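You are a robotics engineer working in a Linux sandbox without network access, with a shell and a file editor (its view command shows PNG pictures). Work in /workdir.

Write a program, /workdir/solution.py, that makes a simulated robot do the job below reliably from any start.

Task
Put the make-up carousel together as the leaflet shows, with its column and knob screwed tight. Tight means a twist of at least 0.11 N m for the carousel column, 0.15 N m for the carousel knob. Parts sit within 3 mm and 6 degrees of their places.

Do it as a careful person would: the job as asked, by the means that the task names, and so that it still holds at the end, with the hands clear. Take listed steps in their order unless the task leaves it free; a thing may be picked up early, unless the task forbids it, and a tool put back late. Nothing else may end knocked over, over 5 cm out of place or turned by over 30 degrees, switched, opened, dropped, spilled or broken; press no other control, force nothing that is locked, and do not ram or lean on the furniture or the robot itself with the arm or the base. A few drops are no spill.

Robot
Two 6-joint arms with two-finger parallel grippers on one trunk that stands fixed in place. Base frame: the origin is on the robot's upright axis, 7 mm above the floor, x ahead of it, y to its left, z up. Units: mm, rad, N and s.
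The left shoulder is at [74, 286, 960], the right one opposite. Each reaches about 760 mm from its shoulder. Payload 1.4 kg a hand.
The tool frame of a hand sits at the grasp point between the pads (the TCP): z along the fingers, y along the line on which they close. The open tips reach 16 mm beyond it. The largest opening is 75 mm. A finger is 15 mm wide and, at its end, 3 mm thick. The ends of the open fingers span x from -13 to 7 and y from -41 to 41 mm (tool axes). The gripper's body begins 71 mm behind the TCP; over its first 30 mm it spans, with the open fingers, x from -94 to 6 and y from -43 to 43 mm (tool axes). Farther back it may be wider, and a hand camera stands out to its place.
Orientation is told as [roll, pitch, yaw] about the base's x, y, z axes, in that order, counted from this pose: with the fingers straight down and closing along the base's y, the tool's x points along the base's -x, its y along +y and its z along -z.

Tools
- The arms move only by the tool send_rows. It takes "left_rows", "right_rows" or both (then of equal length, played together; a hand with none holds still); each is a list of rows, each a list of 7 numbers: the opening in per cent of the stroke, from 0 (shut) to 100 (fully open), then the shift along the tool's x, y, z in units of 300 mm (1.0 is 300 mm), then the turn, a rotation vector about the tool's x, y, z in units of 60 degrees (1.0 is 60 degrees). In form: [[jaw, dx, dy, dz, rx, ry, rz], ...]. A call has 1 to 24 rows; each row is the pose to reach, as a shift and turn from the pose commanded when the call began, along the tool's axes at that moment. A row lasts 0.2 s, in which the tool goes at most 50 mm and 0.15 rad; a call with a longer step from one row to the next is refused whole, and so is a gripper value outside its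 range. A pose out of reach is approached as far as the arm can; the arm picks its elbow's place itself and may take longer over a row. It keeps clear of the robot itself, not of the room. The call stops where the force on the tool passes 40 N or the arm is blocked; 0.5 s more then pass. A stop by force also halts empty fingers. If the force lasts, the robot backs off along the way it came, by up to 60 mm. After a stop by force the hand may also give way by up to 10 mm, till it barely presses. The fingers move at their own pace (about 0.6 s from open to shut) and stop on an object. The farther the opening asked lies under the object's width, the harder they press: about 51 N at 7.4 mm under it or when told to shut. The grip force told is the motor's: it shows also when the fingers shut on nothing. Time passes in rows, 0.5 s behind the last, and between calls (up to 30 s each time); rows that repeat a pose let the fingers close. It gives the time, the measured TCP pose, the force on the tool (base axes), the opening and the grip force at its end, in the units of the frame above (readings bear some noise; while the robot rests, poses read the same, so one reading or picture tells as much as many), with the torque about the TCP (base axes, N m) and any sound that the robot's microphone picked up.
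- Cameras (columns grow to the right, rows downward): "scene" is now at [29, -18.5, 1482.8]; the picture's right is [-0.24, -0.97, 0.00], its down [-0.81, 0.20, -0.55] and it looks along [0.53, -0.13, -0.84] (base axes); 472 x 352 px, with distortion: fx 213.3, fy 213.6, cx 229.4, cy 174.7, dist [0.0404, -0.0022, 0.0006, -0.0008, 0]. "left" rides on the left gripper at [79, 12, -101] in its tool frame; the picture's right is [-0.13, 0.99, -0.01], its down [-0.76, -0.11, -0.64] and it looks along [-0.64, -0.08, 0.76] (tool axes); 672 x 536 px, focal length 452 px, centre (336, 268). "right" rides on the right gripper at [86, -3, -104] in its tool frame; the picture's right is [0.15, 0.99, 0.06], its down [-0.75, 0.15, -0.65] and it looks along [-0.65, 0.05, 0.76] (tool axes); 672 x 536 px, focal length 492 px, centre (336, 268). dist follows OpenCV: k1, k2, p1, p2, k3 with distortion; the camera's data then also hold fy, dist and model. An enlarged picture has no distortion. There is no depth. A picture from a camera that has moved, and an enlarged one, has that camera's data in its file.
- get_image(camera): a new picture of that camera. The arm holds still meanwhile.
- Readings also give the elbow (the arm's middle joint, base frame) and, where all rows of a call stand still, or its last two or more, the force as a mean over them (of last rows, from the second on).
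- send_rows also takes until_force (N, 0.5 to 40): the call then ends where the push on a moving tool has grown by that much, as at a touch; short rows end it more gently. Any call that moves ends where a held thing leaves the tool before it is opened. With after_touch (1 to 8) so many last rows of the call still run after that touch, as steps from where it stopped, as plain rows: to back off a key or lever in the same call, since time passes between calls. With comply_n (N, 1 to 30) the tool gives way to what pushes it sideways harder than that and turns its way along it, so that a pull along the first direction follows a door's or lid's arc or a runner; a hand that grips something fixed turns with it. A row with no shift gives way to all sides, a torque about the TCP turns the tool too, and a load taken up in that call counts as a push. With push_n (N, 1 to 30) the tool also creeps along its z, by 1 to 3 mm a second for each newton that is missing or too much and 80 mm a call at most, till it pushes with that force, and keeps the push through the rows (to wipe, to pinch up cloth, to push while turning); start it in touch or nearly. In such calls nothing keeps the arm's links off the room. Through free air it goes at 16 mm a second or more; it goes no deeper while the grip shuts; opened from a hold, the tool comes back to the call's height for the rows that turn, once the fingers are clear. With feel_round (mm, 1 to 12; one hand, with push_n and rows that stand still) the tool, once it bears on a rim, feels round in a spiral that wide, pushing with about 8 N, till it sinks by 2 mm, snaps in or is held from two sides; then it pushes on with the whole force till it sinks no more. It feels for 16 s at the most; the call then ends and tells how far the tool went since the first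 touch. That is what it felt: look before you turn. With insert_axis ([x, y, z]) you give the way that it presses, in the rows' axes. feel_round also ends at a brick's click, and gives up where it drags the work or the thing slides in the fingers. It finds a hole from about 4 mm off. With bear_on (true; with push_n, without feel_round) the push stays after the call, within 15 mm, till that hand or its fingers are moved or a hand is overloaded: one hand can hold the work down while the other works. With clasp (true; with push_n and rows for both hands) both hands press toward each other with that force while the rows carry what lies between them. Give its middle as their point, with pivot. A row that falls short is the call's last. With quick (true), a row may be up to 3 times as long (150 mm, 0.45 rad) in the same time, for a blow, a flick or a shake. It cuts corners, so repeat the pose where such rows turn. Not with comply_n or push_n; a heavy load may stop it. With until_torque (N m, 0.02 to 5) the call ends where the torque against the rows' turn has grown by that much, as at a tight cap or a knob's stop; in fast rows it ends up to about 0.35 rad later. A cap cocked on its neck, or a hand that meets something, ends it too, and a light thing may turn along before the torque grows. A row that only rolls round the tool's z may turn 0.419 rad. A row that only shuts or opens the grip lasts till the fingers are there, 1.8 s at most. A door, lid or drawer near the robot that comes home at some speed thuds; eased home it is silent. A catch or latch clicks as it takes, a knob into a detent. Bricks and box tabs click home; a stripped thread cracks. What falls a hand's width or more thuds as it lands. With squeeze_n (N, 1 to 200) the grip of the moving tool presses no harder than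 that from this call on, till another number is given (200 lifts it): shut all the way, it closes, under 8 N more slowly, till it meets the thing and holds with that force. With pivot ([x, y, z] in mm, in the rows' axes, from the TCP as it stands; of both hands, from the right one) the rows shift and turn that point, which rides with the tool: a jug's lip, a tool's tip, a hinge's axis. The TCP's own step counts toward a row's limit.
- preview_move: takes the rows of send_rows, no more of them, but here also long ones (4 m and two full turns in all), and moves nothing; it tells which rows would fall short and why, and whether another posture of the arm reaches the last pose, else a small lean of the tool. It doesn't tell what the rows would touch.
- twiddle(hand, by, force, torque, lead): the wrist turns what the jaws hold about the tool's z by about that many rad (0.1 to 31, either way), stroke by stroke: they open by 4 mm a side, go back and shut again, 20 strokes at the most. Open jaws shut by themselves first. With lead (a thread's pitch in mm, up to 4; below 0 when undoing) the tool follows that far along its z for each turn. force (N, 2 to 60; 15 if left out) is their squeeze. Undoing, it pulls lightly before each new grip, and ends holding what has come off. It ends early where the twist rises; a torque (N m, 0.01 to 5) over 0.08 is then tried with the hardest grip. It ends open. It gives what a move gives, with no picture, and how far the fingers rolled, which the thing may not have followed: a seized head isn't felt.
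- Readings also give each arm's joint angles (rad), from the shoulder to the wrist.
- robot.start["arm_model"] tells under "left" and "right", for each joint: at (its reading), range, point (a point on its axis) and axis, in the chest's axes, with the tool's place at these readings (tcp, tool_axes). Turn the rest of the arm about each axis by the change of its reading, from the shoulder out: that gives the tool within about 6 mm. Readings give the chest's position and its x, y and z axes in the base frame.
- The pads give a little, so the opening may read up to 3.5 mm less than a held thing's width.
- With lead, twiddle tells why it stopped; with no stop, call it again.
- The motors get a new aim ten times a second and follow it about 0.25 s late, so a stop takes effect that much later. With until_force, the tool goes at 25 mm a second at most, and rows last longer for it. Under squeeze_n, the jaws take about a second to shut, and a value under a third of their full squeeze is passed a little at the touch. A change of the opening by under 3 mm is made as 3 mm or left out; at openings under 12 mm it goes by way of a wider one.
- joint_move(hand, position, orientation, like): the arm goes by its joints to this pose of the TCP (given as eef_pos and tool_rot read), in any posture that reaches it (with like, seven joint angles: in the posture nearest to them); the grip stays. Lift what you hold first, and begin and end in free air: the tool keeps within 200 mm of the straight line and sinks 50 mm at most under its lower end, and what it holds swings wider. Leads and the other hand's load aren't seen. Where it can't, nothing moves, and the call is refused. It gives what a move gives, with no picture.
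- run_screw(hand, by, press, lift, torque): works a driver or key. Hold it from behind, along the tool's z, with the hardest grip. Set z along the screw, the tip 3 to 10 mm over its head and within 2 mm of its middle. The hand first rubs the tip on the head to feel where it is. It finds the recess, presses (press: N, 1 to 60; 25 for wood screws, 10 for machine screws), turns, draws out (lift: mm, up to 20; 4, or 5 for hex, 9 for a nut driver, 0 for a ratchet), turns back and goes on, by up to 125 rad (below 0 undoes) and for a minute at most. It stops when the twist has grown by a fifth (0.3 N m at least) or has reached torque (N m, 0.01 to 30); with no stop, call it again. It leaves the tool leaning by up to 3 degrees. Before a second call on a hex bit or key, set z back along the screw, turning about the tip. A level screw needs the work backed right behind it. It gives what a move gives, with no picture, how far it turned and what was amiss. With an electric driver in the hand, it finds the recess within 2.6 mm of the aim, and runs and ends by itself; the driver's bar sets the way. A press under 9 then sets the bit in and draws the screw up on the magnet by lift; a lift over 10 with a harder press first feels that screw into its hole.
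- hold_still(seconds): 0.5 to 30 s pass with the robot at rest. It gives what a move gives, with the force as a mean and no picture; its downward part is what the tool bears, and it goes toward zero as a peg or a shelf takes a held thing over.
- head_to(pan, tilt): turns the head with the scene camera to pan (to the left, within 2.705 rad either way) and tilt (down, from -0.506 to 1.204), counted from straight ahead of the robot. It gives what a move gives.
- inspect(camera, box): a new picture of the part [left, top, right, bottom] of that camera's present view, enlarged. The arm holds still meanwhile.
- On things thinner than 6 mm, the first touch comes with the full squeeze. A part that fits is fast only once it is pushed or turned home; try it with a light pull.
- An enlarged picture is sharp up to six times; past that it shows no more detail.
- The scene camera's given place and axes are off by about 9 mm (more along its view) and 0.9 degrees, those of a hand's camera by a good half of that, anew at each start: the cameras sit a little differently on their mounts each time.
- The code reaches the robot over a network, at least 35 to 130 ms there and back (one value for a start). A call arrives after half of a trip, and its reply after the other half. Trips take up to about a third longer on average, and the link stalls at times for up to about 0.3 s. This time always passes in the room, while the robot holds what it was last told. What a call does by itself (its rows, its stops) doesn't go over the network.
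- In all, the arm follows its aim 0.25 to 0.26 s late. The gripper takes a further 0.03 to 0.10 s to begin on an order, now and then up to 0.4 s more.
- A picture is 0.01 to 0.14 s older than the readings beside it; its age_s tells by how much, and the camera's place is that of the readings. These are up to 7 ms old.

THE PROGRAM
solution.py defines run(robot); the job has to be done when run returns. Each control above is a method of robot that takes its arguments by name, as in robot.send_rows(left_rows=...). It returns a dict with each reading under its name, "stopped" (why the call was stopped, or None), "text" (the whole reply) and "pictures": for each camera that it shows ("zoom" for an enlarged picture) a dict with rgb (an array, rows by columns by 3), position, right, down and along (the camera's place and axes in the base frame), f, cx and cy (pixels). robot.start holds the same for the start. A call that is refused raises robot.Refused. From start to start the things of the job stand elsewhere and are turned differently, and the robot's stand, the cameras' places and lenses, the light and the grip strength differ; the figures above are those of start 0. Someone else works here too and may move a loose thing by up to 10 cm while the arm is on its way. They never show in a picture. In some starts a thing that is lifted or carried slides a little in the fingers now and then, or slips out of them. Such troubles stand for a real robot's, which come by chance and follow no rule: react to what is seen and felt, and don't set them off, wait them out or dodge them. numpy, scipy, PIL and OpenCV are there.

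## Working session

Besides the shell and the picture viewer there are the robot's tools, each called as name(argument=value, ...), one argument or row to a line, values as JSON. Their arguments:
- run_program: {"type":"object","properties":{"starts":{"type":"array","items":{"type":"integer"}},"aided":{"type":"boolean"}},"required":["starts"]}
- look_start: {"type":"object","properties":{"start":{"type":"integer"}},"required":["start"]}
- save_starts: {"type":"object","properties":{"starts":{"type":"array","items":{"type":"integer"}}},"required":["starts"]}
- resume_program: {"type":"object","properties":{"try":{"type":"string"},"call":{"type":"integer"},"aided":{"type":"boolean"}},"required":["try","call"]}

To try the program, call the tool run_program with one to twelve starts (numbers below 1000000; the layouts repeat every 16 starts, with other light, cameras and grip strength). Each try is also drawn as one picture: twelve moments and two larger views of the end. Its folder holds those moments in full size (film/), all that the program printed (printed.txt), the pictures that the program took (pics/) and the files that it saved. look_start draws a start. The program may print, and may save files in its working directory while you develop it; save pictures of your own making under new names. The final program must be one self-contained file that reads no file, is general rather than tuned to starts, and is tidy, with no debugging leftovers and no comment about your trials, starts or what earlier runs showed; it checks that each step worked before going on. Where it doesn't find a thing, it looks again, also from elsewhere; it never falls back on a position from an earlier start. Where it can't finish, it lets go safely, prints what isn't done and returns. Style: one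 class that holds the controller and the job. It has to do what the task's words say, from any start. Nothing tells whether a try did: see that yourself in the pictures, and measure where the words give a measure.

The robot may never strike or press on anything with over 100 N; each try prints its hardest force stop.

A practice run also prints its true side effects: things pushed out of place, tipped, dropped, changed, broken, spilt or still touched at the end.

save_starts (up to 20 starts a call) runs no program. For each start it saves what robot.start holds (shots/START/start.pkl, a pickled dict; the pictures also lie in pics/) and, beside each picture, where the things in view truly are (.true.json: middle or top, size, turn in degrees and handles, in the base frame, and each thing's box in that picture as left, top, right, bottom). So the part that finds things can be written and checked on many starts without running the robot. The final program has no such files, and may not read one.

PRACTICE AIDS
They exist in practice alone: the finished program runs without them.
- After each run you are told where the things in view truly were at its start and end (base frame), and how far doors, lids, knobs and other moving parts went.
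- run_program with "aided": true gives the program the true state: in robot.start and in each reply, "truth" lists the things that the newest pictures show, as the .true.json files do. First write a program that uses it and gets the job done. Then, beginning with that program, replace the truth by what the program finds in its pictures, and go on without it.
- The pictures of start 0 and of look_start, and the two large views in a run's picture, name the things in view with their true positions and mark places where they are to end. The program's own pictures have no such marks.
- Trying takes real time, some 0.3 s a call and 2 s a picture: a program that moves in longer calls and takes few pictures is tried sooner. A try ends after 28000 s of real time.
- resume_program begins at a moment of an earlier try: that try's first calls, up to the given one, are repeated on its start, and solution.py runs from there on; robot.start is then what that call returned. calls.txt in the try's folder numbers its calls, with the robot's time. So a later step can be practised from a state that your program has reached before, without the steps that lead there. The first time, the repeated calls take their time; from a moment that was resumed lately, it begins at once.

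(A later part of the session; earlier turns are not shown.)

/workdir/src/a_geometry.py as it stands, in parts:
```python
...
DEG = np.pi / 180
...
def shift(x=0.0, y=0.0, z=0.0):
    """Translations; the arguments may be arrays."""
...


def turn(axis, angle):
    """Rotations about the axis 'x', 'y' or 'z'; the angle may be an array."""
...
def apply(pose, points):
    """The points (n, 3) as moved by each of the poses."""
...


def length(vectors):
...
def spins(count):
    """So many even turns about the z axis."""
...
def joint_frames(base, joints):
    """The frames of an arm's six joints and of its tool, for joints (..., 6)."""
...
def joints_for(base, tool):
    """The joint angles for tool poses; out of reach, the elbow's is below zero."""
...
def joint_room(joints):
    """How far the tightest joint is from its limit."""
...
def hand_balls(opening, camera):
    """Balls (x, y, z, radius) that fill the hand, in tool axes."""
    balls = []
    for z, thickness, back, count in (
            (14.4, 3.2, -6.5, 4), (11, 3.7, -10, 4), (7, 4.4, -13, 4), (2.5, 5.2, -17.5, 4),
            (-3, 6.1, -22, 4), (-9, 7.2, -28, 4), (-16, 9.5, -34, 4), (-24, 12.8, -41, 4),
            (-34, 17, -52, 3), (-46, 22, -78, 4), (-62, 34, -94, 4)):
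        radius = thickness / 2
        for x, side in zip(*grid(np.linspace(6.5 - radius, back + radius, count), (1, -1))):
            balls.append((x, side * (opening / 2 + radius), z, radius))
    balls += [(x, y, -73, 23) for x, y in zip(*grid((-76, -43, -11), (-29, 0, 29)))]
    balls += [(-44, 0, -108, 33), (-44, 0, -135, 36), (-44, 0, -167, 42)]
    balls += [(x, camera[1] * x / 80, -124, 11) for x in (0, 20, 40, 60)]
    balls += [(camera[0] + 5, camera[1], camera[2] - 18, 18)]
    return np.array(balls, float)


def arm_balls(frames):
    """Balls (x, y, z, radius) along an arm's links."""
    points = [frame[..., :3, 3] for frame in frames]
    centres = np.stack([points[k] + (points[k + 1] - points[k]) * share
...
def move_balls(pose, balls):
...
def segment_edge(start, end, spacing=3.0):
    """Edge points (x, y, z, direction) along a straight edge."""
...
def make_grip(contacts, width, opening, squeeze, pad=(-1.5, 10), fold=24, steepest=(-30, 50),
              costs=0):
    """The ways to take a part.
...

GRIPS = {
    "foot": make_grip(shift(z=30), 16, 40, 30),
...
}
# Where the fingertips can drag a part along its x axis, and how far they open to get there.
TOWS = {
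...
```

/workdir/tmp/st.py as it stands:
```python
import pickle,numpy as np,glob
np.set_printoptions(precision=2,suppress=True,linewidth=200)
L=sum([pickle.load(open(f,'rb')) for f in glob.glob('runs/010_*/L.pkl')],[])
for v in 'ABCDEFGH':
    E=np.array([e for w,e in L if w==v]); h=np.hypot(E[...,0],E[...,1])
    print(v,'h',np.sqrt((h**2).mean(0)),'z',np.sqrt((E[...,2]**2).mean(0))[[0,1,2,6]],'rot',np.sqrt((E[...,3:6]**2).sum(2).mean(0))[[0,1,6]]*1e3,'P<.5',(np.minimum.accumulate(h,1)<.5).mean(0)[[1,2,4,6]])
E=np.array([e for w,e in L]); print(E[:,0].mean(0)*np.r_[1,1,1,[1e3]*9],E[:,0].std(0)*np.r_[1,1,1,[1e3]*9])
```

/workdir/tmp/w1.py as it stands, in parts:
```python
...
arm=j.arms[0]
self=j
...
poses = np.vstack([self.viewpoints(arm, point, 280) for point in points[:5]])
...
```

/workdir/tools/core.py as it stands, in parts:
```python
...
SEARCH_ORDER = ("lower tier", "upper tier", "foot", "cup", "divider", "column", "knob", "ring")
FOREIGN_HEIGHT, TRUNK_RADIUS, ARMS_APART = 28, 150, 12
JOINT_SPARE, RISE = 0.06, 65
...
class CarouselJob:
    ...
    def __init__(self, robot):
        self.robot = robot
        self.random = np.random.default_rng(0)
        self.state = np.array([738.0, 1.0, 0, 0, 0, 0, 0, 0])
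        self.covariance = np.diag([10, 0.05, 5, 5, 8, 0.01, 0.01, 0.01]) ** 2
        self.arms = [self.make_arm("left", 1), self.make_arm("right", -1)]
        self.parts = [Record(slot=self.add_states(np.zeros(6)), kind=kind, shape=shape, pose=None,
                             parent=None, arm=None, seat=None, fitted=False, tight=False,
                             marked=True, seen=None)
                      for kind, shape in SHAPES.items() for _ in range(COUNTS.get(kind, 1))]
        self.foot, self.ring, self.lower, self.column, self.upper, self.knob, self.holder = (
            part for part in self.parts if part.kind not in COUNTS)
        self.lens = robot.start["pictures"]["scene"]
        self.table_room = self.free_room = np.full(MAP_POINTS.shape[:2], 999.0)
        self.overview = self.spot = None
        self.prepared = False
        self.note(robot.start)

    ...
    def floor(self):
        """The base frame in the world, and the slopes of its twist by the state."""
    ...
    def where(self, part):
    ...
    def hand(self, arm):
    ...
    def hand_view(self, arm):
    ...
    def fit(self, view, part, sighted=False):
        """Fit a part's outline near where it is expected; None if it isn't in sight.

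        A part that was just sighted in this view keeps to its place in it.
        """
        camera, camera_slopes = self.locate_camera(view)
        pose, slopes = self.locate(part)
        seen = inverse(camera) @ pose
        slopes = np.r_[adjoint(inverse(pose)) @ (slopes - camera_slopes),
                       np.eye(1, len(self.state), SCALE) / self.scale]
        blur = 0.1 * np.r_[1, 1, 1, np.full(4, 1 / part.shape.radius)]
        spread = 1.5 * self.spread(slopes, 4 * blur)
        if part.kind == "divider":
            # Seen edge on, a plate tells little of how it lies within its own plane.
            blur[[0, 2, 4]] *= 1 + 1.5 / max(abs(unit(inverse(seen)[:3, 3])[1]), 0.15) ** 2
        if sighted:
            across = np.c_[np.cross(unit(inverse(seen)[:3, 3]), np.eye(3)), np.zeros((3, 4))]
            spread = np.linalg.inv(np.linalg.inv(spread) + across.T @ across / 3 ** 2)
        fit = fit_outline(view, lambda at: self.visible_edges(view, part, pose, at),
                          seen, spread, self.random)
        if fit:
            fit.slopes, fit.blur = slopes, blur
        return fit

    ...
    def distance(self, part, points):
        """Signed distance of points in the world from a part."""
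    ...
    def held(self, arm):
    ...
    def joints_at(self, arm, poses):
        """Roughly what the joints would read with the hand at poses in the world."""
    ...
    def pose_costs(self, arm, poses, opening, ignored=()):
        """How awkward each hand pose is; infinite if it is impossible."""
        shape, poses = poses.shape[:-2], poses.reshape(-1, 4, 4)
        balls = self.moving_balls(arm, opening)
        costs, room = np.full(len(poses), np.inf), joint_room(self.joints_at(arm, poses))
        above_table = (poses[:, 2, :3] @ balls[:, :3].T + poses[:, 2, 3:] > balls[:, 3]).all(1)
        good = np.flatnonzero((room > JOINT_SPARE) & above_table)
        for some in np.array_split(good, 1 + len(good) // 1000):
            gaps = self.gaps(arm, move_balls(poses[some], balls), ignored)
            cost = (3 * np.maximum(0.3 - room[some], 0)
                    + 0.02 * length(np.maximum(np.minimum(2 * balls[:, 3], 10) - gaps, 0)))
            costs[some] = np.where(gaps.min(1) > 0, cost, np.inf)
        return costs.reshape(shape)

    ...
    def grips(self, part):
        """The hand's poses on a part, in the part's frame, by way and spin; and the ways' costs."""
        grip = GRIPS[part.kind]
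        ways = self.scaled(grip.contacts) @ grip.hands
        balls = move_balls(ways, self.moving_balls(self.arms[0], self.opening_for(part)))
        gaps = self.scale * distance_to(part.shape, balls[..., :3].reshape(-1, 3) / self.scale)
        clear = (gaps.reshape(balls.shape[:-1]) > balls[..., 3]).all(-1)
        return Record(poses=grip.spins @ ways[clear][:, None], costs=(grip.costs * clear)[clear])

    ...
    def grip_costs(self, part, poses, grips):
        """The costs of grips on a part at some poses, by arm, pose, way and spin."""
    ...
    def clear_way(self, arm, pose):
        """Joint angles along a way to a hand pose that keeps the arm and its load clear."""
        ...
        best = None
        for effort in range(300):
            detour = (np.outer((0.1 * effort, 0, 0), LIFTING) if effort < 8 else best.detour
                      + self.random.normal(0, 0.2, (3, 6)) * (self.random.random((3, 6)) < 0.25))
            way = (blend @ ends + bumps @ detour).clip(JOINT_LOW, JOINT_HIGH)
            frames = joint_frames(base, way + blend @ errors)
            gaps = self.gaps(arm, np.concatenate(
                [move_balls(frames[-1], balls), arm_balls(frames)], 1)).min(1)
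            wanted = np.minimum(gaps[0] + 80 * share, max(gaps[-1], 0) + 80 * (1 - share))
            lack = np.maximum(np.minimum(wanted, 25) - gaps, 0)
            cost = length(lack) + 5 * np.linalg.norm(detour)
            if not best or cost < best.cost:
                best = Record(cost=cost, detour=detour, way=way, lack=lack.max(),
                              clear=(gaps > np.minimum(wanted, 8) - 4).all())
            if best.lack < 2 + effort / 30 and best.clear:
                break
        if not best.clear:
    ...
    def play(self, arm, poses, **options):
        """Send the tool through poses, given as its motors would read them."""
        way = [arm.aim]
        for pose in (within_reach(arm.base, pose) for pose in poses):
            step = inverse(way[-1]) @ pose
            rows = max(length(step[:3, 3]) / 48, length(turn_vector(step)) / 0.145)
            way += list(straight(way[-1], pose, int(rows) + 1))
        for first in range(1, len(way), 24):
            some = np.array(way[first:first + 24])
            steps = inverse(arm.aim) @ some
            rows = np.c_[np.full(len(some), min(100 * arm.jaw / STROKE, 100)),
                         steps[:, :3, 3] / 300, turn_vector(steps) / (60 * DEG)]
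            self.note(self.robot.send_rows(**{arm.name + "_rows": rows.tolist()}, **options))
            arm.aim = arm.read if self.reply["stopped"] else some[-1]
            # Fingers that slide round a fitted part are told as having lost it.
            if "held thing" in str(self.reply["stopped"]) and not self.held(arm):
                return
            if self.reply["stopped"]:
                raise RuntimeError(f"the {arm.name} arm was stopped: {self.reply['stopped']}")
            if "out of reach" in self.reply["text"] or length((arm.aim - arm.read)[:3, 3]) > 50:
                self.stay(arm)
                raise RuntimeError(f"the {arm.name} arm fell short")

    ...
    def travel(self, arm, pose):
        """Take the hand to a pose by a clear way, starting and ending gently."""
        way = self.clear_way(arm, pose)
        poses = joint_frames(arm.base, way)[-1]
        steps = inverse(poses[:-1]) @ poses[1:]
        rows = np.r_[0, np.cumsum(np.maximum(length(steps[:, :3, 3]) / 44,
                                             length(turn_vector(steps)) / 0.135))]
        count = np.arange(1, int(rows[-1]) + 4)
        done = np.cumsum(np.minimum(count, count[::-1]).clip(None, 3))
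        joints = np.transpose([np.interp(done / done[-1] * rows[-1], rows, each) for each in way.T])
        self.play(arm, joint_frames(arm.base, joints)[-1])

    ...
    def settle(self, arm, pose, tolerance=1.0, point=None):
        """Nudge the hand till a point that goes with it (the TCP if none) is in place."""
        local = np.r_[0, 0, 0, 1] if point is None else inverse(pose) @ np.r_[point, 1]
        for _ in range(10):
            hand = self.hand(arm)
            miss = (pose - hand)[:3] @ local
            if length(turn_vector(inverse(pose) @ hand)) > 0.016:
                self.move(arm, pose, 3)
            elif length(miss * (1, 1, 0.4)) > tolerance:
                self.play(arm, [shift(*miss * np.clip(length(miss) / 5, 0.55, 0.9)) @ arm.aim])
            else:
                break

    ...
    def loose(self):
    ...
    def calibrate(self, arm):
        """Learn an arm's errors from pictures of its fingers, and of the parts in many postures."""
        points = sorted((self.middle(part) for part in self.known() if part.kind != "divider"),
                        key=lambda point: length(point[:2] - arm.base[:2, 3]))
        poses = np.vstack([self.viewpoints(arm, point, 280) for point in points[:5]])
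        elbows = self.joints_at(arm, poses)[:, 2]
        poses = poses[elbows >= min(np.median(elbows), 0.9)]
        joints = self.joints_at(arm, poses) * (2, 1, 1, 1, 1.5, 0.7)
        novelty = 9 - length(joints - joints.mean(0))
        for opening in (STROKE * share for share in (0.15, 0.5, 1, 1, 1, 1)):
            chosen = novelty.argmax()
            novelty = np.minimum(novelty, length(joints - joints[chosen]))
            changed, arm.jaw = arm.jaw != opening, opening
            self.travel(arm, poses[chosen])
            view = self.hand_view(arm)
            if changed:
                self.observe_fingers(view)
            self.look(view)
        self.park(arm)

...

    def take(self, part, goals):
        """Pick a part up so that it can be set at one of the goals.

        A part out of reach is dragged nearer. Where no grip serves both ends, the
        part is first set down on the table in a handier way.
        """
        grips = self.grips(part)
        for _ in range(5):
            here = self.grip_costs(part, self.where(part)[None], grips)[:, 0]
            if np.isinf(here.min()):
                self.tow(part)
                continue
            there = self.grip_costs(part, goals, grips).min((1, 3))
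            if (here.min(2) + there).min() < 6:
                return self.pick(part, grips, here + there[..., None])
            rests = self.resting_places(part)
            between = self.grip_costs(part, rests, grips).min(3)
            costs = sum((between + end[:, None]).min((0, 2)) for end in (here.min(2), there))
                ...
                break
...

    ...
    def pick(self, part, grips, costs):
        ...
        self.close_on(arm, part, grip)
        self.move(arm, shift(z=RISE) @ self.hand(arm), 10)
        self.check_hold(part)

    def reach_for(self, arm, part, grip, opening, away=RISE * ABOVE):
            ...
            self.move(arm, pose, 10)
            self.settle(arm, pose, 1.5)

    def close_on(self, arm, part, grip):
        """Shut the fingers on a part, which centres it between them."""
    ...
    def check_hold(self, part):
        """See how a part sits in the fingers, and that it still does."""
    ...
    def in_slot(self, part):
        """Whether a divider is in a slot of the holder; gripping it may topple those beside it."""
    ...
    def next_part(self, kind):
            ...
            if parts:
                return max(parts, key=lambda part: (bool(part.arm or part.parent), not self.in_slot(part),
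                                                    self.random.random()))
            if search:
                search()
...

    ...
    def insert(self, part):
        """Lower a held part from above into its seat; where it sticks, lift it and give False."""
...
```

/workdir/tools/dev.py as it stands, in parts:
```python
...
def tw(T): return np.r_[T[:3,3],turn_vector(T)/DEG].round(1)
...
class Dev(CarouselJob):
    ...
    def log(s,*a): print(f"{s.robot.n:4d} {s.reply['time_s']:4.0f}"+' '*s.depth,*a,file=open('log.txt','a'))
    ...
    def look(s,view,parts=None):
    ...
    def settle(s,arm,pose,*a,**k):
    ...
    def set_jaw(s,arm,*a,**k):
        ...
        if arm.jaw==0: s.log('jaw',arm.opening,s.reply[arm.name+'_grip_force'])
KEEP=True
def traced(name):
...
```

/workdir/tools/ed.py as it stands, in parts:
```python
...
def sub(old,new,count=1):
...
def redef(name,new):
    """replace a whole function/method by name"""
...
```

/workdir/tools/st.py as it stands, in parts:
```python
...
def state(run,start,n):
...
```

```bash
cd /workdir && cat > tmp/e1.py <<'E'
import sys; sys.path.insert(0,'tools')
from ed import *
sub('''        costs, room = np.full(len(poses), np.inf), joint_room(self.joints_at(arm, poses))
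''','''        joints = self.joints_at(arm, poses)
        costs, room = np.full(len(poses), np.inf), joint_room(joints)
''')
sub('''            gaps = self.gaps(arm, move_balls(poses[some], balls), ignored)
            cost = (3 * np.maximum(0.3 - room[some], 0)
                    + 0.02 * length(np.maximum(np.minimum(2 * balls[:, 3], 10) - gaps, 0)))
''','''            links = arm_balls(joint_frames(self.floor()[0] @ arm.base, joints[some]))
            body = np.concatenate([move_balls(poses[some], balls), links], 1)
            gaps = self.gaps(arm, body, ignored)
            cost = (3 * np.maximum(0.3 - room[some], 0)
                    + 0.02 * length(np.maximum(np.minimum(2 * body[..., 3], 10) - gaps, 0)))
''')
sub("for some in np.array_split(good, 1 + len(good) // 1000):","for some in (good[first:first + 1000] for first in range(0, len(good), 1000)):")
sub("max(gaps[-1], 0) + 80","max(gaps[-1], -8) + 80")
sub("= 28, 150, 12","= 28, 140, 12")
sub("length((arm.aim - arm.read)[:3, 3]) > 50","length((arm.aim - arm.read)[:3, 3]) > 90")
sub('''        way = self.clear_way(arm, pose)
''','''        sag = joints_for(arm.base, arm.aim) - arm.joints
        way = self.clear_way(arm, pose) + sag * bool(self.held(arm))
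''')
# grips
sub("GRIPS[part.kind]","part.grip",0) if False else None
import glob
for f in glob.glob('src/*.py'):
    s=open(f).read(); open(f,'w').write(s.replace("GRIPS[part.kind]","part.grip"))
sub('''                             marked=True, seen=None)''','''                             marked=True, seen=None, grip=None)''')
s=open('src/a_geometry.py').read()
a=s.index('GRIPS = {'); b=s.index('# Where the fingertips')
s=s[:a]+'''# For each part, the kinds of grip in the order in which they are tried.
GRIPS = {
    "foot": [make_grip(shift(z=30), 16, 40, 30)],
    "ring": [make_grip(shift(z=7), 48, 66, 12, pad=(1.5, 12.5), steepest=(-10, 50))],
    "lower tier": [make_grip(shift(z=18) @ turn("z", 90 * DEG), 54, 70, 30, fold=6)],
    "divider": [make_grip(shift([0, -20, 20], 0, 35), 3, 15, 20, fold=2, costs=(0, 0.6, 0.6)),
                make_grip(shift([0, -26, 26], 0, 43), 3, 9, 20, fold=2, costs=(0, 0.6, 0.6))],
    "column": [make_grip(shift(z=[24, 45, 64, 81]), 27, 46, 25, pad=(0, 9), steepest=(-130, 140),
                         costs=(0.1, 0, 0, 0.3))],
    "upper tier": [make_grip(spins(24)[4:9, None] @ shift(0, 72.5, 14) @ spins(2), 3, 18, 40,
                             pad=(0, 10), fold=3)],
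    "knob": [make_grip(shift(z=30), 27, 46, 25, pad=(0, 9), steepest=(-130, 140))],
    "cup": [make_grip(shift(z=45), 40, 58, 8, steepest=(-130, 140))],
}
'''+s[b:]
s=s.replace("    return np.array(balls, float)\n\n\n\n\n","    return np.array(balls, float)\n\n\n")
open('src/a_geometry.py','w').write(s)
sub('''        grips = self.grips(part)
        for _ in range(5):
            here = self.grip_costs(part, self.where(part)[None], grips)[:, 0]
            if np.isinf(here.min()):
''','''        for _ in range(5):
            grips, here = self.choose_grip(part)
            if np.isinf(here.min()):
''')
sub('''    def take(self, part, goals):''','''    def choose_grip(self, part):
        """Settle on the first kind of grip that gets at a part; gives its grips and their costs."""
        for part.grip in GRIPS[part.kind]:
            grips = self.grips(part)
            costs = self.grip_costs(part, self.where(part)[None], grips)[:, 0]
            if np.isfinite(costs.min()):
                break
        return grips, costs

    def take(self, part, goals):''')
redef('in_slot','''
    def risk(self, part):
        """How likely it is that taking a part upsets others: through the holder, or at once."""
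        if part.kind != "divider":
            return 0
        foot = apply(self.where(part), self.scale * segment_edge((-35, 0, 9), (35, 0, 9))[:, :3])
        play = 0 if self.holder.pose is None else self.distance(self.holder, foot).min()
        cost = self.choose_grip(part)[1].min()
        return cost + 8 * (part.grip is not GRIPS["divider"][0]) - np.clip(play, -2, 6)
''')
sub('''                return max(parts, key=lambda part: (bool(part.arm or part.parent), not self.in_slot(part),
                                                    self.random.random()))
''','''                begun = [part for part in parts if part.arm or part.parent]
                return begun[0] if begun else min(
                    parts, key=lambda part: self.risk(part) + 0.5 * self.random.random())
''')
sub('''        self.move(arm, shift(z=RISE) @ self.hand(arm), 10)
        self.check_hold(part)
''','''        hand = self.hand(arm)
        for height, pace in ((8, 3), (20, 4), (RISE, 12)):
            self.move(arm, shift(z=height) @ hand, pace)
        self.check_hold(part)
''')
sub('''            self.settle(arm, pose, 1.5)

    def close_on''','''            self.settle(arm, pose, np.clip(opening / 20, 0.7, 1.5))

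    def close_on''')
sub('''        self.set_jaw(arm, 0, part.grip.squeeze)
''','''        if part.kind == "divider":
            self.set_jaw(arm, 0, 2)
        self.set_jaw(arm, 0, part.grip.squeeze)
''')
sub('''        grip, best, best_worth = part.grip, None, 6''','''        grip, best, best_worth = part.grip, None, 6''')
s=open('tools/dev.py').read()
s=s.replace("KEEP=True","""    def close_on(s,arm,part,grip):
        super().close_on(arm,part,grip)
        if part.kind=='divider': s.look(s.hand_view(arm))
    def move(s,arm,pose,*a,**k):
        super().move(arm,pose,*a,**k)
        if sys._getframe(1).f_code.co_name=='pick': s.log('lift',(s.hand(arm)-pose)[:3,3].round(1))
KEEP=True""")
open('tools/dev.py','w').write(s)
E
python tmp/e1.py && ./build.sh && python tmp/w1.py | cut -c1-3 | tr '\n' ' '; cat > tmp/w3.py <<'E'
import sys; sys.path.insert(0,'tools')
from st import *
for st,n in ((2,189),(11,217),(11,260)):
    j,v=state(21,st,n); t=time.time()
    print([(tw(j.where(p))[:2].round(),round(float(j.risk(p)),1)) for p in j.loose() if p.kind=='divider'],time.time()-t)
j,v=state(21,1,902); g,c=j.choose_grip(j.upper); print(c.min(), np.isfinite(c).sum())
E
python tmp/w3.py
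```

```text
498 125 1 [ 1 [ 1 [ 1 [ 1 [ 1 [ 1 [ 1 [ 1 [ 1 [ 1 [ 1 [ [(array([ 458., -341.]), -1.1), (array([ 373., -438.]), -5.8), (array([ 416., -427.]), -2.4), (array([ 426., -354.]), -2.1), (array([ 379., -477.]), -6.0), (array([ 442., -396.]), -4.3)] 0.255950927734375
[(array([ 512., -321.]), 10.2), (array([ 509., -302.]), 2.1), (array([ 479., -266.]), -2.2), (array([ 492., -216.]), 2.0)] 0.15520763397216797
[(array([ 513., -321.]), 10.2), (array([ 509., -303.]), 2.1), (array([ 492., -215.]), 2.0)] 0.1472303867340088
0.1336951896844416 16
```

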